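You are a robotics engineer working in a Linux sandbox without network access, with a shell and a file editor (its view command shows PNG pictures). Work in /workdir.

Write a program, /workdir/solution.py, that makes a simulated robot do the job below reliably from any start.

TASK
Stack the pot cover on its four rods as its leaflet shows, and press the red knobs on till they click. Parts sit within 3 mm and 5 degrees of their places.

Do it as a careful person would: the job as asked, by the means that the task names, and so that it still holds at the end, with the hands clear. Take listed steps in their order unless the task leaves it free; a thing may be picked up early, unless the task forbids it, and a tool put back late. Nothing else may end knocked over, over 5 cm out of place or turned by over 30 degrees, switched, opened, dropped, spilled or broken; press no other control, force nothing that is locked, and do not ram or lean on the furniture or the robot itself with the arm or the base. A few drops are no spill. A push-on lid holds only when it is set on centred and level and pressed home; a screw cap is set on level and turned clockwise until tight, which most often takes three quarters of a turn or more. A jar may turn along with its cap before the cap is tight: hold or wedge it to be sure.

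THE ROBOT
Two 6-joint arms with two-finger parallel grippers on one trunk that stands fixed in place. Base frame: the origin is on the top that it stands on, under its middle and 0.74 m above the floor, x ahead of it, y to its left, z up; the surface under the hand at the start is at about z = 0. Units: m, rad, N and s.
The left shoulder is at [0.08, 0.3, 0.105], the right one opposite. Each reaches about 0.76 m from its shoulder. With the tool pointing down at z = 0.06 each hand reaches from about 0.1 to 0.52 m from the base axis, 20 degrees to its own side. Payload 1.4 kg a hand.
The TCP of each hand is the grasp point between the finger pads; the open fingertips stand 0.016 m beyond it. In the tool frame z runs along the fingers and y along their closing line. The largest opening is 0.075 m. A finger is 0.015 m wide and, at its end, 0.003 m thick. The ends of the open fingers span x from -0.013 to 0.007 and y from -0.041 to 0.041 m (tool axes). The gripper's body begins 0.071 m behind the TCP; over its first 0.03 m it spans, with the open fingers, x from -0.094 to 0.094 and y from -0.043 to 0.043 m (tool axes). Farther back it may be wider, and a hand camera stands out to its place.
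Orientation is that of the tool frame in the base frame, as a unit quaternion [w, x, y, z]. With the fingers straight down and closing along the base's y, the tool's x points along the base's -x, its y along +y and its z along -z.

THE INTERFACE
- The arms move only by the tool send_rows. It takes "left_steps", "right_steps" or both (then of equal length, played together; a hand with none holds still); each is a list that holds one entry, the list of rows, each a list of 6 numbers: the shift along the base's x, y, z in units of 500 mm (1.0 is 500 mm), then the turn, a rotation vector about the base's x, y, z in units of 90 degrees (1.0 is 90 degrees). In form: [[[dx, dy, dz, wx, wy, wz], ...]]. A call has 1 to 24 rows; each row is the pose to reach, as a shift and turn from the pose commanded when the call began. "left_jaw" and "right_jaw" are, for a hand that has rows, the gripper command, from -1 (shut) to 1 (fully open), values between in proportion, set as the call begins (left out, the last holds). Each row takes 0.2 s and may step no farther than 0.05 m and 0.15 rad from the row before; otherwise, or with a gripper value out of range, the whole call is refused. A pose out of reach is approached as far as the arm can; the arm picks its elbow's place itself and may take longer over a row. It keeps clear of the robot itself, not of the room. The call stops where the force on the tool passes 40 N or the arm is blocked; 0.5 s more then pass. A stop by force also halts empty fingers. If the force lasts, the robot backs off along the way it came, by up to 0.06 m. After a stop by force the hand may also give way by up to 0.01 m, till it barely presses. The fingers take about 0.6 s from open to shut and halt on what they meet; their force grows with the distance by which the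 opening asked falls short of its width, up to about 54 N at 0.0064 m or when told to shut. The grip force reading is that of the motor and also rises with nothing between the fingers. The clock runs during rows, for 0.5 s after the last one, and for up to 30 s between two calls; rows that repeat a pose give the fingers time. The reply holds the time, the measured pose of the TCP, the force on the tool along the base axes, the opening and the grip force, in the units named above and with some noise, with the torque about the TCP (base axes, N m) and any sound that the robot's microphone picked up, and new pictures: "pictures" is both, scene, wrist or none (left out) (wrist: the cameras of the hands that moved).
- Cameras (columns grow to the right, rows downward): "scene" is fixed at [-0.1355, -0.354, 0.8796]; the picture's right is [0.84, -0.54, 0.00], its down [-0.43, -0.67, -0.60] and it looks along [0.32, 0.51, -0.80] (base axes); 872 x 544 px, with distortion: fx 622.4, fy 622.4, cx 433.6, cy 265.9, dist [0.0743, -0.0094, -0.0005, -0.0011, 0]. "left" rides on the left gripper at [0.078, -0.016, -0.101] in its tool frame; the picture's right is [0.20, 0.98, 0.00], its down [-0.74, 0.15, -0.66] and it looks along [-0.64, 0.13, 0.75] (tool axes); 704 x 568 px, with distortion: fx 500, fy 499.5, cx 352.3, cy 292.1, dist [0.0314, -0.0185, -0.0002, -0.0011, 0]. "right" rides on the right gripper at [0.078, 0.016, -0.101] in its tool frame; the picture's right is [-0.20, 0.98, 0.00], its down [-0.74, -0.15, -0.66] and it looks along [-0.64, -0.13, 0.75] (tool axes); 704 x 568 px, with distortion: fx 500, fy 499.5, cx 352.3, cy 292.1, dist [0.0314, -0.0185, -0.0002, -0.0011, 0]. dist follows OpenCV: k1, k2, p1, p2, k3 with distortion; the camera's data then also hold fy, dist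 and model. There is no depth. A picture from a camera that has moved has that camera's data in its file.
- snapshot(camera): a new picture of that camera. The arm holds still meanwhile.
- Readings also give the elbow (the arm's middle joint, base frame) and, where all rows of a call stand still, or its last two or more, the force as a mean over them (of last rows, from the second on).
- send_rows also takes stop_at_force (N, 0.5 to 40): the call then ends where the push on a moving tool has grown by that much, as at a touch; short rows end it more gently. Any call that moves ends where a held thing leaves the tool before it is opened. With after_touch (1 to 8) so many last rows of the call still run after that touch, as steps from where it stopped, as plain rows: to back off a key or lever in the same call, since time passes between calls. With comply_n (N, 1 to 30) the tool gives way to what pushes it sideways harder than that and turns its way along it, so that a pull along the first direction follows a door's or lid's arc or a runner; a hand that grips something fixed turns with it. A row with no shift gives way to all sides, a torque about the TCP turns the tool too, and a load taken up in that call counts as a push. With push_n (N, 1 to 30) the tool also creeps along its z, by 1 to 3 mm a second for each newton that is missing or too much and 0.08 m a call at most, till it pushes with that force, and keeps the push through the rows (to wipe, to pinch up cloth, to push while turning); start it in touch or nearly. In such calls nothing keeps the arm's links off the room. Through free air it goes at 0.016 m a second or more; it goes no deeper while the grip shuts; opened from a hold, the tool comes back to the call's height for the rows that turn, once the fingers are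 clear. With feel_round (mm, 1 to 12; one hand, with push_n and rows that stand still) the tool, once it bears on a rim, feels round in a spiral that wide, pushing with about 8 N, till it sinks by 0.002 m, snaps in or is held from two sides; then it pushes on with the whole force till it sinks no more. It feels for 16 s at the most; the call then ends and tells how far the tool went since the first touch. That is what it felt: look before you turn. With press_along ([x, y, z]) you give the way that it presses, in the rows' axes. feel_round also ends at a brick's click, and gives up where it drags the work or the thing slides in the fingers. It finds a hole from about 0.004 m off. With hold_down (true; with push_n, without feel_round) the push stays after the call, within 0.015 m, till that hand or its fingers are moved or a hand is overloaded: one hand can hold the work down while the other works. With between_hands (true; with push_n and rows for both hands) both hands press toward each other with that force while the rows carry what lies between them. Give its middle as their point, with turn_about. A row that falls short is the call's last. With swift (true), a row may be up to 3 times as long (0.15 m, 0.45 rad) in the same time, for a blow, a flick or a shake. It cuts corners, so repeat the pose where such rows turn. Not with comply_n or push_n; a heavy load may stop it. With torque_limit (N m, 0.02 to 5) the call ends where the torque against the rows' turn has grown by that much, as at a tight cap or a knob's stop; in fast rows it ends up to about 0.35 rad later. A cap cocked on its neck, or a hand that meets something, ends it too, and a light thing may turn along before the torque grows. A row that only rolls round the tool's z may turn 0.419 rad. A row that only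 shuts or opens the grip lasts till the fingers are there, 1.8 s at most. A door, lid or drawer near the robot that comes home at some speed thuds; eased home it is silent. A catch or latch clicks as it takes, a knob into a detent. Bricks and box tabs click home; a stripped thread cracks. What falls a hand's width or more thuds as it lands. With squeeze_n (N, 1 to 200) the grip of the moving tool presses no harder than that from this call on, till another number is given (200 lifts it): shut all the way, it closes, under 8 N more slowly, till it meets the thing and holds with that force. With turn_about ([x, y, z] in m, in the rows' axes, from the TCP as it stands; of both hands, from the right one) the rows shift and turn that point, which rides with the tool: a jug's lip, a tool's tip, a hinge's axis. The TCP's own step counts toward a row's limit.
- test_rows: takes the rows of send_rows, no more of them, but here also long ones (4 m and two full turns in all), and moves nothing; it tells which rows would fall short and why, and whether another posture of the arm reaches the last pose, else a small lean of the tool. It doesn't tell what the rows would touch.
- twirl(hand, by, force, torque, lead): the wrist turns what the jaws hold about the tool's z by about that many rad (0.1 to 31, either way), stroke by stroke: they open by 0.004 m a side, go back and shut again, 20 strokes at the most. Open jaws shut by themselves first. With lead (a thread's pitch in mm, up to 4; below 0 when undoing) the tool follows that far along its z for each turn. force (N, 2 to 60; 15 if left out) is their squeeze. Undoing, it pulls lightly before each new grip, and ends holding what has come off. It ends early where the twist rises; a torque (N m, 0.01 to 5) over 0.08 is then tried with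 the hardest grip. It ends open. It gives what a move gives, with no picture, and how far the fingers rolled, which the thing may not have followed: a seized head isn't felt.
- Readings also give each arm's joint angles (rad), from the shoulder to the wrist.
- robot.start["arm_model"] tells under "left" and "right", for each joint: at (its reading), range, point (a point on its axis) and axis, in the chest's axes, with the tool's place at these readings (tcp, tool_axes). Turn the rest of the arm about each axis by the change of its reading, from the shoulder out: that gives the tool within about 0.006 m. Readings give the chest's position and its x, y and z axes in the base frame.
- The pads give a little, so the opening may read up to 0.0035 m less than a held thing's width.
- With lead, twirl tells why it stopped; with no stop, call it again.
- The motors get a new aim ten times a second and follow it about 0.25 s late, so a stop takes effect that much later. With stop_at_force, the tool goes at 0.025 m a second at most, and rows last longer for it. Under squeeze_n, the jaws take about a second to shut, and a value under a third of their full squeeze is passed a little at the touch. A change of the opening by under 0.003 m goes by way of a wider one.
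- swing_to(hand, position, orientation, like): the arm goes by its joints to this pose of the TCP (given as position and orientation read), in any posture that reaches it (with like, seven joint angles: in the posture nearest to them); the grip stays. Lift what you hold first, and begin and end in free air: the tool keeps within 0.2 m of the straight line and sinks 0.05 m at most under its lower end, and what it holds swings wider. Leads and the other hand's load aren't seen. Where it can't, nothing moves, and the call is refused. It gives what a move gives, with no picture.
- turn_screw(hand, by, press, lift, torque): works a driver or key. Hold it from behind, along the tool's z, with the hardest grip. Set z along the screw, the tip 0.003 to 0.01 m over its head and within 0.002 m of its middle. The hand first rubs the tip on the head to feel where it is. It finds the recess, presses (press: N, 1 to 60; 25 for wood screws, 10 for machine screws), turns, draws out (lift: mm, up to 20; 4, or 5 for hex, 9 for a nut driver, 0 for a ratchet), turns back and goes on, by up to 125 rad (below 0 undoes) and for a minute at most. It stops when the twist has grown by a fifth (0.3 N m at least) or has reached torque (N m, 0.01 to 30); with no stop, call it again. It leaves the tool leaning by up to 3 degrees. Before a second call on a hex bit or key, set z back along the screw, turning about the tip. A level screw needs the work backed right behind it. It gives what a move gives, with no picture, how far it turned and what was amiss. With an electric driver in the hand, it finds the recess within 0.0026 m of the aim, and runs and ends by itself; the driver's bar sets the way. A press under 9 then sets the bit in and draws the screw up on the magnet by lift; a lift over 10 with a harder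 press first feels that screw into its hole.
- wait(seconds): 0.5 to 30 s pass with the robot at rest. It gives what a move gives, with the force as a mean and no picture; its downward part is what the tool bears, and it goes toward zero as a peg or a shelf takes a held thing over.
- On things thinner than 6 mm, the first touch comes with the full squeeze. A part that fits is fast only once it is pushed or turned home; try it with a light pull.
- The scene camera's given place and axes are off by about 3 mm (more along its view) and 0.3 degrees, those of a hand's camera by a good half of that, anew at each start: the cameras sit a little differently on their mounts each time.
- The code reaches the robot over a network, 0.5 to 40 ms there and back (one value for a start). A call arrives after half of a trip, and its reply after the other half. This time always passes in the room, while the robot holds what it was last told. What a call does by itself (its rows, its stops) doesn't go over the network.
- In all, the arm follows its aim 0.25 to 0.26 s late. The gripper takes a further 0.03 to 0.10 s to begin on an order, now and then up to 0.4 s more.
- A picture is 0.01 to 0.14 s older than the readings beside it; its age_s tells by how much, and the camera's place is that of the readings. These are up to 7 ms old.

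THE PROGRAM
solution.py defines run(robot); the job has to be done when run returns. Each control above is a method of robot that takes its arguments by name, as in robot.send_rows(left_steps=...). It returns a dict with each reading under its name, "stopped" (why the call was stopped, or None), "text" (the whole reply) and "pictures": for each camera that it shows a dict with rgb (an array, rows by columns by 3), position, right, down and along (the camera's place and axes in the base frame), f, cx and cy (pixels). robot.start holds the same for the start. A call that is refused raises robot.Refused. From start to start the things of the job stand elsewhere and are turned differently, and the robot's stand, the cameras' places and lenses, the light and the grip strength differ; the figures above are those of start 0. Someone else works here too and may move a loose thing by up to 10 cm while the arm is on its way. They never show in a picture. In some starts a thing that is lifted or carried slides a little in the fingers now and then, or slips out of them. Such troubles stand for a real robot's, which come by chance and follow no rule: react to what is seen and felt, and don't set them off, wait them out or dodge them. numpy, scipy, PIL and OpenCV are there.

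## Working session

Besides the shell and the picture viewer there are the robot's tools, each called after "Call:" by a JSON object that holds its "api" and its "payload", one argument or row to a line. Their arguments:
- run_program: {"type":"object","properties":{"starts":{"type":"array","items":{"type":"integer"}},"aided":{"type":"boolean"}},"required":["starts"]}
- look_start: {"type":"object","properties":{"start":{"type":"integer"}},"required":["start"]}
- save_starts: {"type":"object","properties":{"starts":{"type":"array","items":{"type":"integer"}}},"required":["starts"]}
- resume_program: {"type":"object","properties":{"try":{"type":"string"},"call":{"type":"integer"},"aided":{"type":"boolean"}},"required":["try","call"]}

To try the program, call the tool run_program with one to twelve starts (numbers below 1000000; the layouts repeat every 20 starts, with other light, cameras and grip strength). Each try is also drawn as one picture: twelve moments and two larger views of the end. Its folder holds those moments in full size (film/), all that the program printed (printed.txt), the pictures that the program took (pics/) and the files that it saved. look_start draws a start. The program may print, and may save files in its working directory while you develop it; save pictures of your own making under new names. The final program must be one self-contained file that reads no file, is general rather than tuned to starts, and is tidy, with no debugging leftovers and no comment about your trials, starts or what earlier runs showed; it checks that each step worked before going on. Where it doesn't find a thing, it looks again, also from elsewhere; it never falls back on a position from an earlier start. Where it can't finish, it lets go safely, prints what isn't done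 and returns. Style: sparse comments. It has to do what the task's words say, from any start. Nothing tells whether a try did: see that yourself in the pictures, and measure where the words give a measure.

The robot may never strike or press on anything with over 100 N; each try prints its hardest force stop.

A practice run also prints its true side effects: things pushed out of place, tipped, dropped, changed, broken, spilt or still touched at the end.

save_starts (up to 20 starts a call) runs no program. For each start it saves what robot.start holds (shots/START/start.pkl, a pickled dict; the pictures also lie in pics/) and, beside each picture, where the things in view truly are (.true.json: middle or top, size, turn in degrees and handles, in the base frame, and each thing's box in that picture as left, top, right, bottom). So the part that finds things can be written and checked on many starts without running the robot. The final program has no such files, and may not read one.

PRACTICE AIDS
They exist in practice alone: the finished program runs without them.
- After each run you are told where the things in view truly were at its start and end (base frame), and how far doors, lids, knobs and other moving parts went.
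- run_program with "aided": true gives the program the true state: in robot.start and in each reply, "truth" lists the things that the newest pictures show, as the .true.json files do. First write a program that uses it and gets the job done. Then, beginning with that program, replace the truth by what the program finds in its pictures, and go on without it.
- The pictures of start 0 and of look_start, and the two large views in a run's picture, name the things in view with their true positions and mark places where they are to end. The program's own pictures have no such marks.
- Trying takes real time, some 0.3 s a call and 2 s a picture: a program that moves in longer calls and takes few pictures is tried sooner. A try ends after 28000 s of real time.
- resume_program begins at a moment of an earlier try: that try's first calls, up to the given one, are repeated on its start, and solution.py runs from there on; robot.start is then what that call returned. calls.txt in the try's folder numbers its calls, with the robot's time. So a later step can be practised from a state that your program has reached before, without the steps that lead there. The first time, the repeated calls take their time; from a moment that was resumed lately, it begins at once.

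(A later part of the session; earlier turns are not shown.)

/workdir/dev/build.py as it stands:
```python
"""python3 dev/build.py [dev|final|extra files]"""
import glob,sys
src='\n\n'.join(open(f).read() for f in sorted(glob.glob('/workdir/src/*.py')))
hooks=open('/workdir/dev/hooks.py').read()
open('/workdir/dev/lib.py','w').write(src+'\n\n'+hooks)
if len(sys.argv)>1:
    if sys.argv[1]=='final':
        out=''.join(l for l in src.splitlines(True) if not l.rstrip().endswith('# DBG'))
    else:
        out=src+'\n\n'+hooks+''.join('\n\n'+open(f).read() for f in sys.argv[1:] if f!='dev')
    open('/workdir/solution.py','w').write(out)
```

```bash
cd /workdir && cat src/45_parts.py
```

```text
# ---------------------------------------------------------------- slats and knobs

KNOB_RADIUS = 0.013
KNOB_HALF = 0.0135
KNOB_PROFILE = ((0.013, 0.0), (0.013, 0.014), (0.011, 0.021), (0.0063, 0.0255), (0.0001, 0.027))
KNOB_HOLE = 0.004


def knob_surface(count):
    return np.vstack([ring([0, 0, z - KNOB_HALF], r, count)[:, :3] for r, z in KNOB_PROFILE])


KNOB_SURFACE = knob_surface(64)


def knob_outline(eye):
    along = unit(-eye)
    across = unit(np.cross(along, [0.36, 0.48, 0.8]))
    flat = (KNOB_SURFACE - eye) @ np.c_[across, np.cross(along, across), along]
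    flat = flat[:, :2] / flat[:, 2:]
    hull = cv2.convexHull((1000 * flat).astype(np.float32), returnPoints=False)[:, 0]
    hull = np.r_[hull, hull[0]]
    length = np.r_[0, np.cumsum(np.linalg.norm(np.diff(flat[hull], axis=0), axis=1))]
    length /= length[-1]
    before, here, after = (np.array([np.interp((np.arange(56) / 56 + d) % 1, length, column)
                                     for column in KNOB_SURFACE[hull].T]).T for d in (-0.01, 0, 0.01))
    edges = [np.c_[here, unit(after - before), np.full(len(here), RED_STEP)]]
    if unit(eye + KNOB_HALF * Z)[2] < -0.15:
        edges.append(ring(-KNOB_HALF * Z, KNOB_HOLE, 12))
    return np.vstack(edges)


SLAT_HOLES = np.array([[x * ROD_SPAN, 0, z * SLAT_HALF[2]] for x, z in CORNERS])
SLAT_EDGES = np.array([np.roll([X, a * Y, b * Z], axis, 1) for axis in range(3) for a, b in CORNERS])


def bar_outline(eye):
    """The visible edges of a slat, with points spaced evenly as seen from the eye."""
    along, a, b = np.moveaxis(SLAT_EDGES, 1, 0)
    corner = (a + b) * SLAT_HALF
    sight_a, sight_b = (np.sum((eye - corner) * face, 1) for face in (a, b))
    inner = (sight_a > 0) & (sight_b > 0)
    on_a = np.where(inner, sight_a < sight_b, (sight_a > 0) != (sight_a + sight_b > 0))[:, None]
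    middle = corner - CHAMFER * (on_a * b + (1 - on_a) * a)
    foot, half = along @ eye, along @ SLAT_HALF - CHAMFER
    distance = np.linalg.norm(middle + foot[:, None] * along - eye, axis=1)
    low, high = np.arctan2(-half - foot, distance), np.arctan2(half - foot, distance)
    span = (high - low) * ((sight_a > 0) | (sight_b > 0)) * np.where(along[:, 0], 1, 2)
    counts = np.ceil(120 * span / max(span.sum(), 1e-6)).astype(int)
    k = np.repeat(np.arange(len(counts)), counts)
    share = (np.cumsum(counts)[k] - np.arange(len(k)) - 0.5) / counts[k]
    offset = foot[k] + distance[k] * np.tan(low[k] + share * (high - low)[k])
    return np.c_[middle[k] + offset[:, None] * along[k], along[k], np.full(len(k), STEP)]


def slat_outline(eye):
    holes = [ring(hole, HOLE_RADIUS, 14 if np.linalg.norm(eye - hole) > 0.11 else 28) for hole in SLAT_HOLES
             if unit(eye - hole)[2] * np.sign(hole[2]) > 0.15]
    return np.vstack([bar_outline(eye)] + holes)


def balance(view, world):
    """Takes out of the view's colours the cast that the grey board shows."""
    grid = np.array(list(itertools.product(np.linspace(-0.95, 0.95, 20), np.linspace(-0.97, 0.97, 45))))
    points = carry(world.floor, np.c_[BOARD_MIDDLE + grid * BOARD_HALF, np.full(len(grid), BOARD_TOP)])
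    points = points[view.shows(points, world.screens(), 0.008)]
    if len(points) > 20:
        grey = np.median(sample(view.image, view.project(points)), 0) + 1
        gain = np.clip(BOARD_TINT * grey[1] / grey, 0.82, 1.2)
        unclipped = np.clip((254 - view.image) / 15, 0, 1)
        view.colours = np.minimum(view.image * (1 + (gain - 1) * unclipped), 255).astype(np.float32)
        view.board_grey = grey.min()


def likeness(rgb, kind):
    """From 0 to 1, how well colours match a kind of part."""
    r, g, b = rgb[..., 0], rgb[..., 1], rgb[..., 2]
    if kind == 'red':
        margin = np.minimum((r - g) / (r + 12) - 0.33, (r + b - 2 * g) / (r + 12) - 0.2)
    elif kind == 'yellow':
        margin = np.minimum((2 * g - b - r) / (r + 12) - 0.11, (r - g) / (r + 12) + 0.08)
    elif kind == 'blue':
        margin = (b - r) / (b + 12) - 0.22
    else:
        most = np.maximum(np.maximum(r, g), b)
        margin = np.minimum(0.18 - (most - np.minimum(np.minimum(r, g), b)) / (most + 12), (most - 70) / 200)
    return np.clip(0.5 + margin / 0.14, 0, 1)


@functools.cache
def part_skin(is_knob):
    return knob_surface(12) if is_knob else skin([Box(np.eye(4), SLAT_HALF).corners()], 0.011)


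class Part:
    def __init__(self, kind, pose, match=0.0, sharpness=0.0):
        self.kind, self.pose = kind, pose
        self.match, self.sharpness = match, sharpness
        self.is_knob = kind == 'red'
        self.name = 'knob' if self.is_knob else kind + ' slat'
        self.half = np.array([KNOB_RADIUS, KNOB_RADIUS, KNOB_HALF]) if self.is_knob else SLAT_HALF
        self.outline = knob_outline if self.is_knob else slat_outline
        self.failures = []
        self.certain = True

    @property
    def skin(self):
        return part_skin(self.is_knob)

    def box(self):
        return Box(self.pose, self.half)

    def tilt(self):
        return np.arccos(np.clip(self.pose[2, 2] if self.is_knob else abs(self.pose[2, 2]), -1, 1))

    def colour_share(self, view, solids=()):
        """How much of it the view shows, and how much of that has its colour."""
        grid = np.array(list(itertools.product(np.linspace(-1, 1, 3 if self.is_knob else 15), (-1, 0, 1), (-1, 1))))
        points = carry(self.pose, grid * self.half * ([0.45] * 3 if self.is_knob else [0.95, 0.5, 0.5]))
        seen = view.shows(points, solids)
        if not seen.any():
            return 0.0, 0.0
        return seen.mean(), likeness(sample(view.colours, view.project(points[seen])), self.kind).mean()


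def face_up(part):
    """The part's frame, for a slat turned so that z is its uppermost face, and whether that has the holes."""
    if part.is_knob:
        return part.pose, True
    frames = part.pose @ about(X, np.arange(4) * np.pi / 2)
    k = frames[:, 2, 2].argmax()
    return frames[k], k % 2 == 0


def levelled(part):
    up = face_up(part)[0][:3, 2]
    return nudged(part.pose, np.r_[0, 0, 0, unit(np.cross(up, Z)) * angle_between(up, Z)])


def hole_evidence(view, pose, holes, solids):
    """Above 0 where the view shows dark holes at these places on the pose's z faces, below 0 where it shows none."""
    total = 0.0
    eye = carry(inv(pose), [view.eye])[0]
    for hole in holes:
        points = carry(pose, np.vstack([ring(hole, r, 10)[:, :3] for r in (0.0018, 0.009)]))
        breadth = unit(eye - hole)[2] * np.sign(hole[2]) * 2 * HOLE_RADIUS * view.scale(points[0])
        if breadth > 1.5 and view.shows(points[:10], solids).all():
            light = sample(view.image, view.project(points)) + 10
            ratio = (np.median(light[:10], 0) / np.median(light[10:], 0)).min()
            total += min(breadth, 10) * np.clip((0.84 - ratio) / 0.14, -1, 1)
    return total


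def rested(world, pose, points):
    points = carry(pose, points)
    return shift((world.ground(points) - points[:, 2]).max() * Z) @ pose


def sighted(view, pose, pixel):
    """The pose moved, at its own height, to where the pixel shows it."""
    return shift(view.at_height(pixel, pose[2, 3]) - pose[:3, 3]) @ pose


def leanings(world, pose, points):
    """The pose lying level and, where it overhangs the board's edge, leaning from it."""
    poses = [rested(world, pose, points)]
    local = carry(inv(world.floor) @ pose, points)[:, :2] - BOARD_MIDDLE
    outside = np.abs(local) - BOARD_HALF
    if outside.max(1).min() < 0.004 and outside.mean(0).max() > -0.008:
        k = outside.mean(0).argmax()
        edge = np.cross(Z, world.floor[:3, k] * np.sign(local[0, k]))
        reach = outside[:, k].max()
        angle = np.arcsin(min(BOARD_TOP / max(reach, 1e-3), 0.55))
        poses += [rested(world, nudged(pose, np.r_[0, 0, 0, angle * edge]), points),
                  shift(-BOARD_TOP * Z * (poses[0][2, 3] > 0.02)) @ poses[0]]
    return poses


def unrest(world, part, poses, points):
    """How far poses of a part are from lying at rest: sunk into something, or with no support on one side."""
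    points = carry(poses, points).astype(np.float32)
    props = [box for box in world.parts(world.stacked) if box.distance(part.pose[:3, 3]) > 0.008]
    height = points[..., 2]
    for box in [world.board()] + world.cover() + world.parts(world.loose) + props:
        if box.distance(points[..., ::5, :]).min() < 0.02:
            height = np.minimum(height, np.maximum(box.distance(points), 0 if box in props else -1))
    sides = (points - poses[..., None, :3, 3]) @ ring([0, 0, 0], 1, 8)[:, :3].T > -0.004
    hanging = np.where(sides, height[..., None], np.inf).min(-2).max(-1)
    return np.maximum(hanging, 0) + np.maximum(-height.min(-1), 0)


def grounded(view, world, part):
    """Slides the part along the line of sight to where it rests. False if it then does not."""
    ray = part.pose[:3, 3] - view.eye
    blur = 0.002 + np.sqrt(view.doubt(part.pose[:3, 3])[2, 2])
    steps = np.linspace(-3, 3, 31)
    poses = shift(steps[:, None] * ray * (0.004 + 0.02 * np.linalg.norm(ray))) @ part.pose
    cost = steps ** 2 + (unrest(world, part, poses, part.skin) / blur) ** 2
    if cost.min() > 12:
        return False
    part.pose = poses[cost.argmin()]
    if face_up(part)[0][2, 2] > np.cos(3.5 * DEG):
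        part.pose = levelled(part)
    poses = shift(np.linspace(-0.005, 0.005, 21)[:, None] * Z) @ part.pose
    part.pose = poses[(unrest(world, part, poses, part.skin) - 0.1 * poses[:, 2, 3]).argmin()]
    return True


def slat_guesses(view, world, kind):
    """Places and headings at which a bar of the kind's colour stands out."""
    plan = Plan(0.004)
    if kind == 'white':
        image, z = np.log(view.image.min(2) + 20), 0.035
    else:
        image, z = likeness(view.colours, kind), 0.024
    flat, inside = plan.flatten(view, cv2.GaussianBlur(image, (0, 0), 1.0), z)
    rim = np.min([plan.along(flat, [offset]) for offset in ring([0, 0, 0], 0.0095, 8)[:, :2]], 0)
    holes = np.tanh(4 * np.maximum(ndimage.maximum_filter(rim - flat, 3), 0))
    flat = cv2.GaussianBlur(flat, (0, 0), 0.8)
    yaws, scores = np.arange(0, 180, 6) * DEG, []
    for yaw in yaws:
        u, v = about(Z, yaw)[:2, :2].T
        line = plan.along(flat, np.linspace(-0.018, 0.018, 5)[:, None] * u)
        bar = plan.along(line, [-0.007 * v, 0 * v, 0.007 * v])
        sides = [plan.along(line, [s * (0.022 if kind == 'white' else 0.03) * v]) for s in (-1, 1)]
        rise = np.minimum(bar - sides[0], bar - sides[1]) + 0.15 * (2 * bar - sides[0] - sides[1])
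        ends = plan.along(flat, [0.075 * u, -0.075 * u]) - plan.along(flat, [0.092 * u, -0.092 * u])
        drilled = np.minimum(plan.along(holes, [ROD_SPAN * u]), plan.along(holes, [-ROD_SPAN * u]))
        scores.append(plan.along(np.tanh(2 * rise), [-0.055 * u, 0 * u, 0.055 * u]) + 0.4 * np.tanh(2 * ends) + drilled)
    best = np.max(scores, 0) * inside * world.likely(plan.xy) ** 0.3
    peaks = np.argwhere((best == ndimage.maximum_filter(best, 13)) & (best > 0.25))
    peaks = sorted(map(tuple, peaks), key=lambda p: -best[p])
    guesses = [shift([*plan.xy[p], z]) @ about(Z, yaws[np.argmax([s[p] for s in scores])]) for p in peaks]
    spine = np.linspace(-0.07, 0.07, 9)[:, None] * X
    leaflet = [world.leaflet().corners()]
    return [g for g in guesses if view.shows(carry(g, spine), leaflet).mean() > 0.5][:6 if kind == 'white' else 4]


def sharpness(view, fit):
    """About the inverse of the fit's error in millimetres."""
    middle = fit.pose[:3, 3]
    return fit.share ** 2 / (1000 / view.scale(middle) + 100 * np.sqrt(np.trace(view.doubt(middle)[:3, :3])))


def support(fit):
    """How much speaks for a fit: the more of it is in view, the more its match counts."""
    return -1 if fit is None else min((fit.match - 0.4) * fit.share, fit.match - 0.4)


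def contrast(view, part, solids):
    """Up to 1, how well a slat stands out: by its colour or, if white, as lighter than the board and both sides."""
    if part.kind != 'white':
        return part.colour_share(view, solids)[1]
    section = 0.001 * np.array([[0, 8, 15], [0, 19, 14], [0, 24, 14], [0, 19, -14], [0, 24, -14]])
    sides = []
    for side in (-1, 1):
        points = carry(face_up(part)[0], np.linspace(-0.072, 0.072, 19)[:, None, None] * X + section * [1, side, 1])
        points = points[view.shows(points[:, 0], solids) & view.shows(points[:, 2], solids)]
        light = np.log(sample(view.image, view.project(points)).min(-1) + 20)
        beyond = np.minimum(light[:, 1:3].max(1), light[:, 3:].max(1))
        rise = light[:, 0] - np.maximum(beyond, np.log(1.35 * view.board_grey + 20))
        sides.append(np.clip(rise / 0.1, -1, 1).sum() / max(len(rise), 5))
    return min(sides)


def shows_end(view, pose, solids):
    def outline(eye):
        edges = bar_outline(eye)
        return edges[edges[:, 3] == 0]

    fit = Fit([view], outline, pose, pose, 1e-10 * np.eye(6), (2,), solids)
    return fit.match > 0.45 and fit.share > 0.1


def propped(view, world, slat):
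    """Poses at rest, on or against something, that line up with the slat as the view sees it."""
    pose, ray = slat.pose, slat.pose[:3, 3] - view.eye
    across = np.r_[0, 0, 0, unit(np.cross(ray, pose[:3, 0]))]
    pitched = nudged(pose, np.outer(np.sinh(np.linspace(-1.8, 1.8, 23)) * 25 * DEG, across))
    turned = pitched[:, None] @ about(X, np.arange(-30, 46, 15) * DEG)
    heights = np.geomspace(0.014, 0.145, 24)[:, None]
    poses = shift((heights - pose[2, 3]) * ray / ray[2]) @ turned.reshape(-1, 1, 4, 4)
    edges = np.array([[x, y, z] for x in np.linspace(-1, 1, 11) for y, z in CORNERS]) * SLAT_HALF
    cost = unrest(world, slat, poses, edges)
    return [poses[k, cost[k].argmin()] for k in np.argsort(cost.min(1))[:70] if cost[k].min() < 0.012]


def fit_bar(view, kind, starts, cov, reaches, solids):
    """The best fit of a slat's edges from the best places round the starting poses, or None."""
    found = []
    for pose in starts:
        edges, _ = edges_in_view(view, bar_outline, pose, solids)
        if len(edges) > 25:
            for score, move in view.best_shifts(edges, 0.016 * view.scale(pose[:3, 3]), 3):
                moved = sighted(view, pose, view.project(pose[:3, 3]) + move)
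                found.append((score + 0.3 * Part(kind, moved).colour_share(view, solids)[1], moved))
    fits = [Fit([view], bar_outline, pose, pose, cov, reaches, solids)
            for _, pose in sorted(found, key=lambda f: -f[0])[:max(9, len(starts) // 2)]]
    return max(fits, key=support, default=None)


def fit_slat(view, world, kind, starts, solids):
    """The slat that best explains the edges round the starting poses, or None. It may lean on something."""
    cov = np.diag([0.012, 0.012, 0.002, 0.05, 0.05, 0.08]) ** 2 + view.doubt(starts[0][:3, 3])
    pixels = view.scale(starts[0][:3, 3]) / 1000
    reaches = np.maximum(np.array([4, 3, 2, 1.5, 1, 1]) * pixels, 2)
    starts = [nudged(start, np.r_[0, 0, 0, 0, 0, yaw * DEG]) @ about(X, roll * DEG)
              for start in starts for yaw, roll in ((-4, 0), (0, 0), (4, 0), (-2, 90), (2, 90))]
    fit = fit_bar(view, kind, starts, cov, reaches, solids)
    if fit is None:
        return None
    if fit.match < 0.68 and contrast(view, Part(kind, fit.pose), solids) > (0.25 if kind == 'white' else 0.55):
        other = fit_bar(view, kind, propped(view, world, Part(kind, fit.pose)), 4 * cov, reaches, solids)
        other, random = max(fit, other, key=support), np.random.default_rng(0)
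        for k in range(24 if 0.3 < other.match < 0.68 else 0):
            start = other.jolted(random, 4 * cov, (300, 1000, 3000)[k % 3]) @ about(X, k * np.pi / 2)
            other = max(other, Fit([view], bar_outline, start, start, 4 * cov, reaches, solids), key=support)
        fit = other if other.match > max(fit.match + 0.08, 0.5) else fit
    if fit.match < 0.35:
        return None
    if not shows_end(view, fit.pose, solids) and contrast(view, Part(kind, fit.pose), solids) > 0.5:
        starts = fit.pose @ shift(np.outer(np.linspace(-0.09, 0.09, 10), X))
        fit = max(fit, fit_bar(view, kind, starts, cov, reaches, solids), key=support)
    poses = fit.pose @ about(X, [0, np.pi / 2])
    evidence = [hole_evidence(view, pose, SLAT_HOLES, solids) for pose in poses]
    pose = poses[np.argmax(evidence)]
    return judged(view, world, Fit([view], slat_outline, pose, pose, cov, reaches[2:], solids), max(evidence), solids)


def judged(view, world, fit, holes, solids):
    """The slat that a fit stands for, or None. A fit that only hints at one is noted as a glimpse."""
    colours = [Part(name, fit.pose).colour_share(view, solids)[1] for name in LAYERS[:3]]
    part = Part(LAYERS[np.argmax(np.multiply(colours, [1.5, 1.5, 1]))], fit.pose, fit.match, sharpness(view, fit))
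    stands_out, ends = contrast(view, part, solids), shows_end(view, fit.pose, solids)
    rests = grounded(view, world, part)
    part.info = (fit.match, fit.share, holes, stands_out, ends, max(colours), rests)  # DBG
    part.certain = holes > 2 or part.kind != 'white'
    if holes < -2 or max(colours) < 0.45 or (not part.certain and world.leaflet().distance(part.pose[:3, 3]) < 0.03):
        return None
    steep = face_up(part)[0][2, 2] < np.cos(32 * DEG)
    needed = (0.45 + 0.2 * (1 - fit.share) + 0.1 * (holes < 2) + max(0.22 * (not rests), 0.1 * steep)
              + 0.25 * (1 - max(stands_out, 0)) * (steep or not part.certain))
    enough = fit.share > (0.35 if ends and stands_out > 0.8 else 0.5) and (ends or holes > 2)
    if fit.match > needed and enough and angle_between(view.eye - fit.pose[:3, 3], Z) < 72 * DEG:
        return part
    if fit.match > 0.45 and fit.share > 0.2 and stands_out > 0.8:
        view.glimpses.append(part)
    return None


def knob_guesses(view, world):
    """Middles of the red blobs that have a knob's size."""
    red = (likeness(view.colours, 'red') > 0.5).astype(np.uint8)
    red = ndimage.binary_fill_holes(cv2.morphologyEx(cv2.medianBlur(red, 3), cv2.MORPH_CLOSE, np.ones((9, 9))))
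    depth = cv2.distanceTransform(np.pad(red, 1).astype(np.uint8), cv2.DIST_L2, 5)[1:-1, 1:-1].copy()
    blob, guesses = np.argwhere(red)[:, ::-1], []
    while depth.max() > 3:
        v, u = np.unravel_index(depth.argmax(), depth.shape)
        radius = depth[v, u]
        cv2.circle(depth, (int(u), int(v)), int(1.3 * radius) + 1, 0, -1)
        spot = view.at_height([u, v], BOARD_TOP + KNOB_HALF)
        expected = KNOB_RADIUS * view.scale(spot)
        if 0.55 < radius / expected < 1.6 and world.open_to_parts(spot[:2]):
            middle = np.array([u, v])
            for _ in range(3):
                middle = blob[np.linalg.norm(blob - middle, axis=1) < 1.2 * expected].mean(0)
            guesses.append(middle)
    return guesses


def fit_knob(view, world, middle, solids):
    """The knob, upright, leaning or lying, that best explains the blob round a pixel."""
    spot = view.at_height(middle, world.ground(view.at_height(middle, BOARD_TOP + KNOB_HALF)) + KNOB_HALF)
    pixels = view.scale(spot) / 1000
    reaches = np.maximum(np.array([4, 3, 2, 1.2, 0.8, 0.8]) * pixels, 2)
    starts = [(np.eye(4), np.eye(3) * 1e-5, 0.06)]
    for heading in about(Z, np.arange(0, 360, 30) * DEG):
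        swing = heading[:3, :3] @ np.diag([0.002, 0.1, 0.3]) ** 2 @ heading[:3, :3].T
        starts.append((heading @ about(Y, 97 * DEG), swing, 0))
        if pixels > 1.5:
            starts.append((heading @ about(Y, 40 * DEG), swing, -0.05))
    ray, fits = view.rays(middle), []
    for rotation, swing, bias in starts:
        cov = view.doubt(spot) + block_diag(0.003 ** 2 * np.eye(3) + 0.015 ** 2 * np.outer(ray, ray), swing)
        fit = Fit([view], knob_outline, shift(spot) @ rotation, shift(spot) @ rotation, cov, reaches, solids)
        fits.append((fit.match + bias + 0.015 * hole_evidence(view, fit.pose, [-KNOB_HALF * Z], solids), fit))
    fit = max(fits, key=lambda f: f[0])[1]
    part = Part('red', fit.pose, fit.match, sharpness(view, fit))
    rests = grounded(view, world, part)
    colour = part.colour_share(view, solids)[1]
    part.info = (fit.match, fit.share, fits[0][1].match, colour, rests)  # DBG
    return part if fit.match > (0.45 if rests else 0.7) and fit.share > 0.5 and colour > 0.6 else None


def lengthwise(part, pose):
    """The pose and, for a slat, the same shifted along its length, where its long edges would look alike."""
    steps = [0] if part.is_knob else sorted(range(-14, 15), key=abs)
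    return pose @ shift(0.007 * np.outer(steps, X))


def refit(view, part, starts, cov, solids=()):
    """The best fit of a part that is expected near the first of the poses, or else near another."""
    pixels = view.scale(starts[0][:3, 3]) / 1000
    reaches = np.maximum(np.array([4, 3, 2, 1.5, 1, 0.7, 0.7]) * pixels, 2)
    fits = [Fit([view], part.outline, starts[0], starts[0], cov, reaches[3:], solids)]
    fits += [Fit([view], part.outline, pose, pose, cov, reaches, solids) for pose in starts]
    enough = max(0.8 * fits[0].count, 12)
    return max(fits, key=lambda f: f.match * min(f.count / enough, 1) - min(3 * apart(f.pose, starts[0]), 0.12))


def fit_held(view, part, tool, in_hand, usual_match):
    """Fits a part between the pads. Where that is worse than usual, it tries poses that a slide could give."""
    def merit(fit):
        d = gap(prior, fit.pose)
        return fit.match * min(fit.count / enough, 1) - min(0.002 * d @ inv(slide) @ d, 0.2)

    axes, prior = np.kron(np.eye(2), tool[:3, :3]), tool @ in_hand
    spread = 0.001 * np.array([5, 1, 4, 4, 60, 4] if part.is_knob else [5, 2, 4, 12, 100, 12])
    slide, loose = (axes @ np.diag(spread * [k, 1, k, 1, k, 1]) ** 2 @ axes.T for k in (1, 5))
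    fit = Fit([view], part.outline, prior, prior, slide, (6, 4, 3, 3))
    if fit.match > usual_match - 0.03:
        return fit
    random, enough = np.random.default_rng(0), max(0.8 * fit.count, 12)
    fit = max(fit, refit(view, part, lengthwise(part, prior), loose), key=merit)
    for k in range(250):
        if k >= 100 and fit.match > 0.68:
            break
        if k < 24 or k % 5 < 1 + 2 * (fit.match < 0.68):
            start = nudged(prior, np.linalg.cholesky((1 + k % 3) * slide) @ random.normal(size=6))
            reaches = (24, 16, 11, 8, 6, 4, 3, 3)
        else:
            start, reaches = fit.jolted(random, slide / 2, (1000, 300, 30)[k % 3]), (11, 8, 6, 4, 3, 3)[k % 4:]
        fit = max(fit, Fit([view], part.outline, start, prior, loose, reaches), key=merit)
    return fit


def find_parts(view, world, kinds=LAYERS):
    solids = world.screens(world.loose)
    found = [fit_knob(view, world, guess, solids) for guess in knob_guesses(view, world)]
    found += [fit_slat(view, world, part.kind, [part.pose], solids) for part in world.loose
              if not part.is_knob and part.colour_share(view, solids)[0] > 0.5]
    for kind in sorted(set(kinds) - {'red'}):
        for guess in slat_guesses(view, world, kind):
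            middle = view.project(guess[:3, 3] - (0.012 if kind == 'white' else 0) * Z)
            starts = [sighted(view, pose, middle) for pose in leanings(world, guess, part_skin(False))]
            found.append(fit_slat(view, world, kind, starts, solids))
    parts = []
    for part in sorted(filter(None, found), key=lambda p: -p.match):
        if all(other.box().distance(part.pose[:3, 3]) > 0.004 for other in parts + world.stacked):
            parts.append(part)
    return parts
```

```bash
cd /workdir && cat dev/tplan.py | head -70 && cat dev/ed.py && cat dev/par.sh
```

```text
from u import *
from lib import *
import time
class R: pass
def world_of(s,rng,jit=0):
    r=R();r.start=pickle.load(open(f'shots/{s}/start.pkl','rb'));seen={}
    for c in ['scene','left','right']:
        for t in json.load(open(f'shots/{s}/pics/000_{c}.true.json'))['things']: seen[(t['name'],tuple(t['centre']))]=t
    W=World();A=[Arm(r,n,W) for n in('left','right')];A[0].other=A[1];A[1].other=A[0]
    W.floor=shift([*[t for t in seen.values() if t['name']=='pot cover floor'][0]['centre'][:2],0])
    for t in seen.values():
        T=shift(t['centre'])@about(Z,t['yaw']*DEG)
        if t['name']=='post knob': W.loose.append(Part('red',T@about(Z,rng.uniform(0,7))@about(Y,t['tilt']*DEG)))
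        elif t['name'].endswith('slat'):
            p=Part(t['name'].split()[0],T)
            if t['tilt']==90: p.pose=T@about(X,np.pi/2)
            elif t['tilt']>0: p.pose=leanings(W,T,p.skin)[:2][-1]
            W.loose.append(p)
    for a in A: a.choose_rest()
    return W,A
if __name__=='__main__':
  for s in eval(sys.argv[1]):
    W,A=world_of(s%20,np.random.default_rng(s));out=[];t0=time.time();busy=None
    for kind in LAYERS:
        seats=seats_of(W,kind)
        for it in range(12):
            parts=[p for p in W.loose if p.kind==kind]
            if not parts: break
            m=plan_move(W,A,parts,seats,busy)
            if m is None: out.append('FAIL '+kind+str([p.pose[:3,3] for p in parts]));W.stacked+=seats;W.loose=[p for p in W.loose if p not in parts];break
            busy=m.arm
            lean=np.arctan2(m.in_hand[2,0],-m.in_hand[2,2])/DEG
            out.append(f"{kind[0] if m.seat else '*'+kind[0]}{m.arm.name[0].upper()}{lean:.0f}:{m.cost:.1f}")
            if m.seat: seats.remove(m.seat);W.stacked.append(m.seat);W.loose.remove(m.part)
            elif m.part.is_knob and m.goal[2,2]<.5: m.part.pose=m.goal;out[-1]+='(lay)'
            else:
                out[-1]+='(%.0f)'%(np.arccos(min(1,abs(m.goal[2,2])))/DEG);p=m.goal[:3,3];m.part.pose=shift([*p[:2],W.ground(p)+m.part.half[2]])@about(Z,np.arctan2(m.goal[1,0],m.goal[0,0]))
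    print(s,round(time.time()-t0),' '.join(out),flush=True)
def sub(f,a,b):
    f='/workdir/src/'+f if '/' not in f else f
    s=open(f).read(); assert s.count(a)==1,(f,s.count(a),a[:80]); open(f,'w').write(s.replace(a,b))
def cut(f,a,b,new):
    f='/workdir/src/'+f if '/' not in f else f
    s=open(f).read(); i=s.index(a); j=s.index(b,i+1) if b else len(s); open(f,'w').write(s[:i]+new+s[j:])
#!/bin/bash
# par.sh script argA argB
export OMP_NUM_THREADS=1 OPENBLAS_NUM_THREADS=1
cd /workdir; (timeout 560 python3 $1 $2 > /tmp/a.txt 2>&1 &  timeout 560 python3 $1 $3 > /tmp/b.txt 2>&1; wait); cat /tmp/a.txt /tmp/b.txt; date
```

```bash
cd /workdir && grep -v "settle\|at grasp\|look \|gripped\|in hand" runs/020_start81/trace.txt | grep -v "found red" | cut -c1-170 | sed -n 1,140p
```

```text
[1 t=0] floor [ 0.3134 -0.154   0.    ] [270]
[4 t=4]     found white [268.1  29.7  27.2] yaw 85 tilt 0 m 0.91 s 0.56 new
[4 t=4]     found yellow [180.  115.8  15. ] yaw 89 tilt 0 m 0.90 s 0.60 new
[4 t=4]     found yellow [ 412.1 -545.4   25.2] yaw 85 tilt 7 m 0.87 s 0.16 new
[4 t=4]     found white [ 394.6 -380.9   27. ] yaw 0 tilt 0 m 0.84 s 0.46 new
[4 t=4]     found blue [ 393.4 -314.3   26.8] yaw -0 tilt 0 m 0.80 s 0.37 new
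[4 t=4]     found yellow [ 412.  -543.8   25.9] yaw 86 tilt 8 m 0.89 s 0.44 [-0.1  1.6  0.6]
[4 t=4]     found white [ 394.4 -380.9   27.1] yaw 0 tilt 0 m 0.88 s 0.46 [-0.2  0.1  0. ]
[4 t=4]     found blue [ 393.5 -314.2   27.3] yaw -0 tilt 0 m 0.87 s 0.37 [0.  0.1 0.4]
[6 t=15]     found white [267.4  30.   27. ] yaw 85 tilt 0 m 0.90 s 0.56 [-0.7  0.3 -0.2]
[6 t=15]     found white [ 393.2 -378.1   28.4] yaw -1 tilt 4 m 0.68 s 0.31 [-1.2  2.8  1.4]
[6 t=15]     found blue [ 393.3 -313.9   27. ] yaw -0 tilt 0 m 0.68 s 0.83 [-0.2  0.3 -0.3]
[9 t=29]     found white [ 392.8 -378.6   28. ] yaw -0 tilt 5 m 0.79 s 0.59 [-1.6  2.3  0.9]
[9 t=29]     found blue [ 390.7 -312.2   27.1] yaw 1 tilt 0 m 0.51 s 0.86 [-2.6  1.7  0.2]
[12 t=43]     found blue [ 393.4 -314.8   26.8] yaw -0 tilt 0 m 0.74 s 0.67 [ 2.6 -2.6 -0.3]
[15 t=54]     found white [267.6  30.4  27.1] yaw 85 tilt 0 m 0.89 s 0.48 [0.2 0.4 0.1]
[15 t=54]     found blue [ 393.  -313.6   27.2] yaw 0 tilt 0 m 0.79 s 0.84 [-0.4  1.2  0.4]
[15 t=54]     found yellow [ 411.1 -543.2   26.5] yaw 86 tilt 8 m 0.76 s 0.67 [-0.9  0.6  0.7]
[15 t=54]     found white [ 392.8 -378.6   27.8] yaw -0 tilt 5 m 0.69 s 0.77 [-0.   0.  -0.1]
[18 t=66]     found blue [ 393.9 -313.7   26.8] yaw -179 tilt 0 m 0.75 s 0.56 [ 0.9 -0.1 -0.3]
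[21 t=79]     found white [267.8  30.6  27.3] yaw 85 tilt 0 m 0.90 s 0.65 [0.1 0.3 0.1]
[24 t=92]     found blue [ 393.2 -314.1   26.8] yaw -0 tilt 0 m 0.85 s 0.28 [ 0.3 -0.5 -0.3]
[24 t=92]     found white [ 390.8 -378.5   28.5] yaw 0 tilt 5 m 0.74 s 0.17 [-2.   0.1  0.7]
[26 t=103]     found blue [ 393.7 -314.4   27. ] yaw -0 tilt 0 m 0.82 s 1.04 [ 0.7 -0.8 -0.2]
[26 t=103] search left 31.2 of 304.9
[29 t=115]     found white [266.4  30.7  27.3] yaw 85 tilt 0 m 0.83 s 0.50 [-1.4  0.   0. ]
[29 t=115]     found blue [431.5 229.9  29.3] yaw 90 tilt 6 m 0.71 s 1.20 new
[29 t=115] plan ('right', 'yellow [ 411.1 -543.2   26.5] yaw 86 tilt 8 m 0.76 s 0.67', 'seat', 'lean', 24, array([-0.3,  0. , 13.2]), 1.1, array([ 249.3, -153.9,   42.8])
[32 t=125]     found yellow [ 411.2 -543.5   25.2] yaw 86 tilt 8 m 0.88 s 1.42 [ 0.1 -0.3 -1.3]
[32 t=125] plan ('right', 'yellow [ 411.2 -543.5   25.2] yaw 86 tilt 8 m 0.88 s 1.42', 'seat', 'lean', 24, array([-0.3,  0. , 13.2]), 0.3, array([ 249.3, -153.9,   42.8])
[34 t=130]   pre-grasp 0.8177 0.4934 [ 0.5  0.5  1.5 -0.3  0.8  3.7]
[36 t=133]   ease [ 0.4 -0.4 -1.1 -0.8  4.1  5. ] [-0.6 -1.   1.3]
[47 t=150]   ease [-0.3 -0.8 -1.1 -5.7  0.3  1.2] [1.6 1.3 0.4]
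[48 t=154]   ease [-1.  -0.2 -0.9 -6.   4.6  1.9] [-0.1  1.3  4. ]
[51 t=158]   on rods 0.9141 0.2961 1.0 [-0.3 -0.3 -0.   5.2 -7.6  2.3]
[51 t=158] plan ('right', 'yellow [180.  115.8  15. ] yaw 89 tilt 0 m 0.90 s 0.60', 'seat', 'lean', 24, array([-0.3,  0. , 13.2]), 1.2, array([ 377.3, -154.1,   42.8]))
[53 t=162]     found yellow [181.5 116.   15. ] yaw 89 tilt 0 m 0.92 s 1.61 [ 1.5  0.2 -0. ]
[53 t=162] plan ('right', 'yellow [181.5 116.   15. ] yaw 89 tilt 0 m 0.92 s 1.61', 'seat', 'lean', 24, array([-0.3,  0. , 13.2]), 1.2, array([ 377.3, -154.1,   42.8]))
[55 t=167]   pre-grasp 0.8392 0.4803 [-1.8  0.9  0.5  5.9  0.8  4.7]
[57 t=170]   ease [-0.4 -0.3 -0.   1.4  2.2 -2.9] [0.9 2.1 1.2]
[66 t=186]   ease [-0.   0.1  0.9  0.1  1.5  4.4] [-4.4 -0.7 -1.9]
[67 t=190]   ease [-0.7  0.3 -0.8 -1.7  6.1  4.5] [0.1 0.2 1.7]
[70 t=194]   on rods 0.8055 0.3117 1.0 [-0.5 -0.2  0.2  4.3 -3.1  2.5]
[70 t=194] plan ('right', 'blue [ 393.7 -314.4   27. ] yaw -0 tilt 0 m 0.82 s 1.04', 'seat', 'lean', 19, array([-4.,  0.,  5.]), -0.5, array([ 313.2, -218. ,   72.8]))
[72 t=200]     found white [ 393.4 -379.    26.9] yaw -0 tilt 0 m 0.86 s 1.26 [ 0.5 -0.4 -0.9]
[72 t=200]     found blue [ 393.4 -313.9   26.8] yaw -0 tilt 0 m 0.84 s 1.77 [-0.3  0.4 -0.2]
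[72 t=200] plan ('right', 'blue [ 393.4 -313.9   26.8] yaw -0 tilt 0 m 0.84 s 1.77', 'seat', 'lean', 19, array([-4.,  0.,  5.]), -0.5, array([ 313.2, -218. ,   72.8]))
[74 t=206]   pre-grasp 0.923 0.4768 [ 0.4  0.1  0.8  2.1  0.7 -0.5]
[76 t=209]   ease [ 1.2 -0.6 -0.2 -3.7  0.6  0.1] [-0.7  0.   0.3]
[79 t=213] INJECTED DROP blue [ 397.6 -298.4  109.3] yaw -1 tilt 3 m 0.00 s 0.00
[82 t=215] TROUBLE the blue slat has left the fingers
[84 t=217]     found white [ 394.5 -380.9   27. ] yaw -0 tilt 0 m 0.89 s 0.46 [ 1.1 -1.9  0.1]
[84 t=217]     found blue [ 398.3 -299.7   26.8] yaw -1 tilt 0 m 0.85 s 0.39 new
[84 t=217] plan ('right', 'blue [ 398.3 -299.7   26.8] yaw -1 tilt 0 m 0.85 s 0.39', 'seat', 'lean', 19, array([-4.,  0.,  5.]), -0.5, array([ 313.2, -218. ,   72.8]))
[86 t=228]     found white [ 393.5 -379.1   26.8] yaw -0 tilt 0 m 0.89 s 0.93 [ 0.2 -0.1 -0.2]
[86 t=228]     found blue [ 398.  -299.6   26.9] yaw 178 tilt 0 m 0.82 s 1.79 [-0.3  0.2  0.2]
[86 t=228] plan ('right', 'blue [ 398.  -299.6   26.9] yaw 178 tilt 0 m 0.82 s 1.79', 'seat', 'lean', 19, array([-4.,  0.,  5.]), -0.5, array([ 313.2, -218. ,   72.8]))
[88 t=234]   pre-grasp 0.8357 0.5298 [  0.3   0.4   0.5 -11.8   1.2   1.1]
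[90 t=237]   ease [-0.   0.2  0.4 -1.3 -1.3  4.1] [ 2.8 -0.3 -0.4]
[101 t=250]   ease [-0.8 -0.2 -1.8 -2.3  1.1  0.4] [1.8 0.2 1.2]
[102 t=253]   ease [-0.1 -0.5 -0.5 -3.5  2.9 -0.7] [2.5 0.8 8.9]
[105 t=257]   on rods 0.8448 0.3987 1.0 [-0.2 -0.4  0.7 -6.2  0.4 -0.5]
[105 t=257] plan ('left', 'blue [431.5 229.9  29.3] yaw 90 tilt 6 m 0.71 s 1.20', 'seat', 'lean', 31, array([-4.,  0.,  5.]), 1.6, array([313.4, -90. ,  72.8]))
[108 t=264]     found blue [430.6 228.8  27.2] yaw 89 tilt 9 m 0.75 s 1.77 [-0.9 -1.1 -2.1]
[108 t=264] plan ('left', 'blue [430.6 228.8  27.2] yaw 89 tilt 9 m 0.75 s 1.77', 'seat', 'lean', 24, array([-4.,  0.,  5.]), 1.0, array([313.4, -90. ,  72.8]))
[110 t=272]   pre-grasp 0.6214 0.4286 [-0.3  0.3  0.5  8.3  4.5  4.4]
[112 t=275]   ease [-1.8 -0.7  0.5  2.1  2.5 -1.3] [0.4 0.3 1.6]
[115 t=281] INJECTED DROP blue [323.7 -64.7 197.2] yaw -6 tilt 7 m 0.00 s 0.00
[118 t=284] TROUBLE the blue slat has left the fingers
[120 t=287]     found white [267.9  29.5  27.2] yaw 86 tilt 0 m 0.96 s 0.12 [ 1.6 -1.2 -0.1]
[120 t=287]     found white [ 394.4 -380.9   27.1] yaw -0 tilt 0 m 0.89 s 0.46 [ 0.9 -1.8  0.3]
[120 t=287]     found blue [355.4   6.7  25.9] yaw 41 tilt 90 m 0.71 s 0.54 new
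[120 t=287] plan ('left', 'blue [355.4   6.7  25.9] yaw 41 tilt 90 m 0.71 s 0.54', 'relay', 'lean', 24, array([-0.3,  0. , 13.2]), 1.7, array([400. ,   0. ,  32.3]))
[122 t=297]     found blue [355.2   6.5  26. ] yaw 42 tilt 90 m 0.62 s 1.81 [-0.2 -0.2  0.1]
[122 t=297]     found white [267.4  29.   27.1] yaw 85 tilt 0 m 0.59 s 0.89 [ 1.1 -1.7 -0.1]
[122 t=297] plan ('left', 'blue [355.2   6.5  26. ] yaw 42 tilt 90 m 0.62 s 1.81', 'relay', 'lean', 0, array([-4.,  0., 14.]), 2.3, array([130. , 150. ,  20.3]))
[124 t=304]   pre-grasp 0.8133 0.6935 [ 0.  -0.   0.6 -6.5 -0.2 -2. ]
[126 t=307]   ease [-0.8 -0.4 -0.4 -0.4 -2.1  3. ] [ 0.6 -0.5  1.8]
[132 t=321]    stopped: stopped in row 3 (left hand): the force on the tool changed by as much as was asked; the commanded pose now lies on the row's line, as far along a
[132 t=321]   ease [-6.6 -0.7 -1.1 22.5 15.9  6.6] [-5.2  0.8  0.6]
[133 t=322]    stopped: stopped in row 1 (left hand): the force on the tool changed by as much as was asked; the commanded pose now lies on the row's line, as far along a
[133 t=322]   ease [-6.3 -0.4 -1.2 23.6 13.2  9.5] [ 0.  -0.2  1.3]
[135 t=324] plan ('right', 'blue [130. 150.  15.] yaw -60 tilt 0 m 0.62 s 0.40', 'seat', 'lean', 19, array([-4.,  0.,  5.]), 0.6, array([313.4, -90. ,  72.8]))
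[138 t=335]     found blue [153.5 157.1  20.5] yaw -65 tilt 0 m 0.84 s 1.77 [23.5  7.1  5.5]
[138 t=335] plan ('right', 'blue [153.5 157.1  20.5] yaw -65 tilt 0 m 0.84 s 1.77', 'seat', 'lean', 24, array([-4.,  0.,  5.]), -0.5, array([313.4, -90. ,  72.8]))
[140 t=341]   pre-grasp 0.4869 0.4345 [ 1.9 -6.8 -0.3 -3.9 -5.2  2.3]
[143 t=345]   ease [-1.2  0.7 -1.3 -0.3 -4.2  2.9] [ 0.6 -0.2  1.9]
[146 t=350] INJECTED DROP blue [259.7  13.2 192.4] yaw 54 tilt 0 m 0.00 s 0.00
[147 t=351]    sound: heard thud
[148 t=353] TROUBLE the blue slat has left the fingers
[150 t=356]     found white [ 394.3 -380.7   26.8] yaw -0 tilt 0 m 0.89 s 0.46 [ 0.8 -1.6  0. ]
[150 t=356]     found blue [289.    5.9  27.2] yaw 54 tilt 0 m 0.68 s 0.50 new
[150 t=356] plan ('right', 'blue [289.    5.9  27.2] yaw 54 tilt 0 m 0.68 s 0.50', 'relay', 'lean', 24, array([-36.9,   0. ,  29.5]), 1.9, array([160.,   0.,  15.]))
[152 t=365]   forget blue [289.    5.9  27.2] yaw 54 tilt 0 m 0.68 s 0.50
[152 t=365] TROUBLE the blue slat is not where it was seen
[154 t=374]     found white [ 394.7 -381.2   27.2] yaw -0 tilt 0 m 0.89 s 0.46 [ 1.2 -2.1  0.5]
[154 t=374]     found blue [288.9   5.9  27.2] yaw 54 tilt 0 m 0.68 s 0.50 new
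[154 t=374] plan ('right', 'blue [288.9   5.9  27.2] yaw 54 tilt 0 m 0.68 s 0.50', 'relay', 'lean', 24, array([-36.9,   0. ,  29.5]), 1.4, array([160.,   0.,  15.]))
[156 t=385]     found blue [268.1  30.3  26.9] yaw 85 tilt 0 m 0.70 s 1.77 new
[156 t=385]   forget blue [288.9   5.9  27.2] yaw 54 tilt 0 m 0.68 s 0.50
[156 t=385] TROUBLE the blue slat is not where it was seen
[156 t=385] plan ('right', 'blue [268.1  30.3  26.9] yaw 85 tilt 0 m 0.70 s 1.77', 'seat', 'lean', 0, array([-4.,  0.,  5.]), 1.8, array([313.4, -90. ,  72.8]))
[158 t=394]     found blue [268.1  30.4  27.2] yaw 85 tilt 0 m 0.65 s 1.59 [-0.1  0.1  0.4]
[158 t=394] plan ('right', 'blue [268.1  30.4  27.2] yaw 85 tilt 0 m 0.65 s 1.59', 'seat', 'lean', 0, array([-4.,  0.,  5.]), 1.8, array([313.4, -90. ,  72.8]))
[159 t=401]   short [ -4.7  -5.1   3.9 -16.6  18.8  -2.2]
[161 t=403]   pre-grasp 0.1424 0.4834 [ 0.1  0.4  0.1  3.1 -0.7 -3.7]
[161 t=403] TROUBLE the blue slat is no longer where it was seen
[161 t=403] plan ('left', 'blue [268.1  30.4  27.2] yaw 85 tilt 0 m 0.65 s 1.59', 'seat', 'lean', 31, array([-4.,  0.,  5.]), 1.8, array([313.4, -90. ,  72.8]))
[162 t=409]   short [  4.5   5.2  -2.4 -27.1  -1.4  -3.1]
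[165 t=414]     found blue [278.7  30.9  27. ] yaw 89 tilt 0 m 0.60 s 1.86 [10.7  0.4 -0.2]
[165 t=414] plan ('left', 'blue [278.7  30.9  27. ] yaw 89 tilt 0 m 0.60 s 1.86', 'seat', 'lean', 31, array([-12.2,   0. ,  20.4]), 2.9, array([313.4, -90. ,  72.8]))
[167 t=422]   pre-grasp 0.2217 0.2961 [-0.4 -0.3  0.3  3.6 -0.7  1.4]
[172 t=426]    stopped: stopped in row 3 (left hand): the force on the tool changed by as much as was asked; the commanded pose now lies on the row's line, as far along a
[172 t=426]   ease [  1.6   0.1 -21.5   7.6 -16.   -2.8] [-1.9  2.  -0.2]
[173 t=427]    stopped: stopped in row 2 (left hand): the force on the tool changed by as much as was asked; the commanded pose now lies on the row's line, as far along a
[173 t=427]   ease [  1.8  -0.2 -22.2   4.2 -18.4  -2. ] [-1.5  1.7  0.5]
[173 t=427] TROUBLE the fingers met something on their way to the blue slat
[174 t=428] plan ('left', 'blue [278.7  30.9  27. ] yaw 89 tilt 0 m 0.60 s 1.86', 'seat', 'lean', 24, array([-14. ,   0. ,  19.3]), 5.9, array([313.4, -90. ,  72.8]))
[176 t=431]     found white [259.8  28.8  27.1] yaw 94 tilt 0 m 0.77 s 1.87 [-7.7 -0.2 -0.1]
[176 t=431]   forget blue [278.7  30.9  27. ] yaw 89 tilt 0 m 0.60 s 0.50
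[176 t=431] TROUBLE the blue slat is not where it was seen
[178 t=439]     found white [ 394.2 -380.5   27. ] yaw -0 tilt 0 m 0.89 s 0.46 [ 0.6 -1.5  0.2]
[178 t=439] search left 61.2 of 542.6
[180 t=446]     found white [259.8  29.1  27.2] yaw 94 tilt 0 m 0.85 s 1.22 [0.  0.3 0.1]
[180 t=446]     found blue [293.    6.7  36.8] yaw 92 tilt 67 m 0.57 s 1.23 new
[180 t=446] rescue blue [293.    6.7  36.8] yaw 92 tilt 67 m 0.57 s 1.23 None
[180 t=446] plan None
[182 t=452]     found white [259.5  29.7  27.2] yaw 94 tilt 0 m 0.93 s 1.02 [-0.2  0.9  0.1]
[182 t=452]   forget blue [293.    6.7  36.8] yaw 92 tilt 67 m 0.57 s 0.50
[182 t=452] TROUBLE the blue slat is not where it was seen
[184 t=458]     found white [ 394.3 -380.7   26.8] yaw -0 tilt 0 m 0.89 s 0.46 [ 0.8 -1.6  0. ]
[184 t=458] search left 50.5 of 553.5
[186 t=467]     found white [259.2  28.5  27.2] yaw 94 tilt 0 m 0.70 s 1.18 [-0.5 -0.3  0.1]
[186 t=467] search right 41.5 of 504.1
[189 t=479]     found white [260.5  29.3  27.2] yaw 94 tilt 0 m 0.89 s 1.05 [0.7 0.5 0.1]
[189 t=479] search right 43.2 of 463.5
[192 t=493]     found white [259.6  30.4  26.8] yaw 94 tilt 0 m 0.88 s 0.38 [-0.1  1.6 -0.2]
[192 t=493] search left 23.4 of 421.3
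[196 t=507]     found white [256.9  27.8  30.7] yaw 94 tilt 13 m 0.90 s 0.70 [-2.9 -1.   3.7]
[196 t=507]     found blue [294.3   9.5  26.1] yaw 95 tilt 90 m 0.87 s 0.41 new
```

```bash
cd /workdir && grep "look " runs/020_start81/trace.txt | sed -n '/\[14[0-9]/,/\[18[0-9]/p' | cut -c1-100; cat dev/d.py; cat dev/tmiss.py
```

```text
[140 t=341]   look 37 right False nan [0. 0. 0. 0. 0. 0.]
[152 t=365]   look 39 right True 0.83 [-1.4 -0.5 -0.3  0.5 -0.1  2.4]
[156 t=385]   look 41 right True 0.87 [-0.4  0.4  0.2  0.5 -1.4  1.7]
[158 t=394]   look 42 right True 0.82 [-0.  -0.1  0.   0.6  0.8 -1. ]
[161 t=403]   look 43 right False nan [0. 0. 0. 0. 0. 0.]
[165 t=414]   look 44 left True 0.79 [ 0.2 -0.1  0.  -0.4 -0.1 -1.7]
[167 t=422]   look 45 left True 0.69 [ 0.6  0.1  0.2  2.1 -0.4  2.3]
[176 t=431]   look 46 left True 0.8 [ 0.4  0.4  0.2  0.2 -0.3  2.3]
[180 t=446]   look 48 left True 0.78 [ 0.6  0.5  0.4 -1.1 -1.9  3.2]
"""Dataset helpers."""
from u import *
from lib import *
import lib
def load(run):
    d=glob.glob(f'/workdir/runs/{run}*')[0]
    st,log,views=pickle.load(open(d+'/log.pkl','rb'))
    for cam in ('left','right','scene'):
        F=sorted(glob.glob(f'{d}/pics/*_{cam}.png'))[1:];P=[l[2]['pictures'][cam] for l in log if cam in l[2]['pictures']]
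        for f,p in zip(F,P):
            if 'rgb' not in p: p['rgb']=cv2.imread(f)[...,::-1].copy()
    return st,log,views
def mkview(log,v):
    reply=log[v['call']-1][2]
    view=View(reply['pictures'][v['cam']],v['pose'],v['cov'],list(v['robot']));view.truth=reply.get('truth')
    W=World();W.floor=v['floor'];W.loose=[Part(k,p) for k,p in v['loose']];W.stacked=[Part(k,p) for k,p in v['stacked']]
    balance(view,W)
    return view,W
def draw(im,v,part,c=(0,255,0),solids=()):
    e,_=edges_in_view(v,part.outline,part.pose,solids)
    for u in v.project(e[:,:3]): cv2.circle(im,tuple((u*4).round().astype(int)),4,c,-1,cv2.LINE_AA,2)
def img(v,label=None):
    im=v.image.astype(np.uint8).copy()
    if label is not None: cv2.putText(im,str(label),(8,30),0,1,(255,0,255),2)
    return im
if __name__=='__main__':
    st,log,views=load(sys.argv[1]);ims=[]
    for i in eval(sys.argv[2]):
        v,W=mkview(log,views[i]);im=img(v,i)
        if views[i]['held']: v.robot.pop();draw(im,v,Part(views[i]['held'][0],v.pose@inv(views[i]['mount'])@views[i]['held'][1]))
        ims.append(im)
    montage(ims,int(sys.argv[3]),'/tmp/m.png',float(sys.argv[4]))
"""tmiss.py run/view/kind ...: shows every slat candidate that was fitted."""
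from d import *
ims=[]
for a in sys.argv[1:]:
    run,i,kind=a.split('/');i=int(i);st,log,views=load(run.replace('_','_start'))
    v,W=mkview(log,views[i]);W.loose=[p for p in W.loose if p.kind!=kind];im=img(v,i);P=[];old=lib.grounded
    def g(view,world,part):
        raw=part.pose.copy();P.append((part,raw));return old(view,world,part)
    lib.grounded=g;found=find_parts(v,W,[kind]);lib.grounded=old
    if kind!='red': print(a,'guesses',[(*(g[:2,3]*1000).round().astype(int).tolist(),round(np.arctan2(g[1,0],g[0,0])/DEG)) for g in slat_guesses(v,W,kind)])
    for p,raw in P:
        if p.kind==kind: print('  ',p in found,brief(p),np.round(p.info,2),mm(raw[:3,3]));draw(im,v,Part(kind,raw),(0,255,0) if p in found else (255,0,0))
    ims.append(im)
montage(ims,3,'/tmp/m.png',.7)
```

```bash
cd /workdir && python3 dev/build.py && cd dev && python3 d.py 020_start81 "[39,41,42,44,46,48]" 3 0.7
```

```text
(no output)
```

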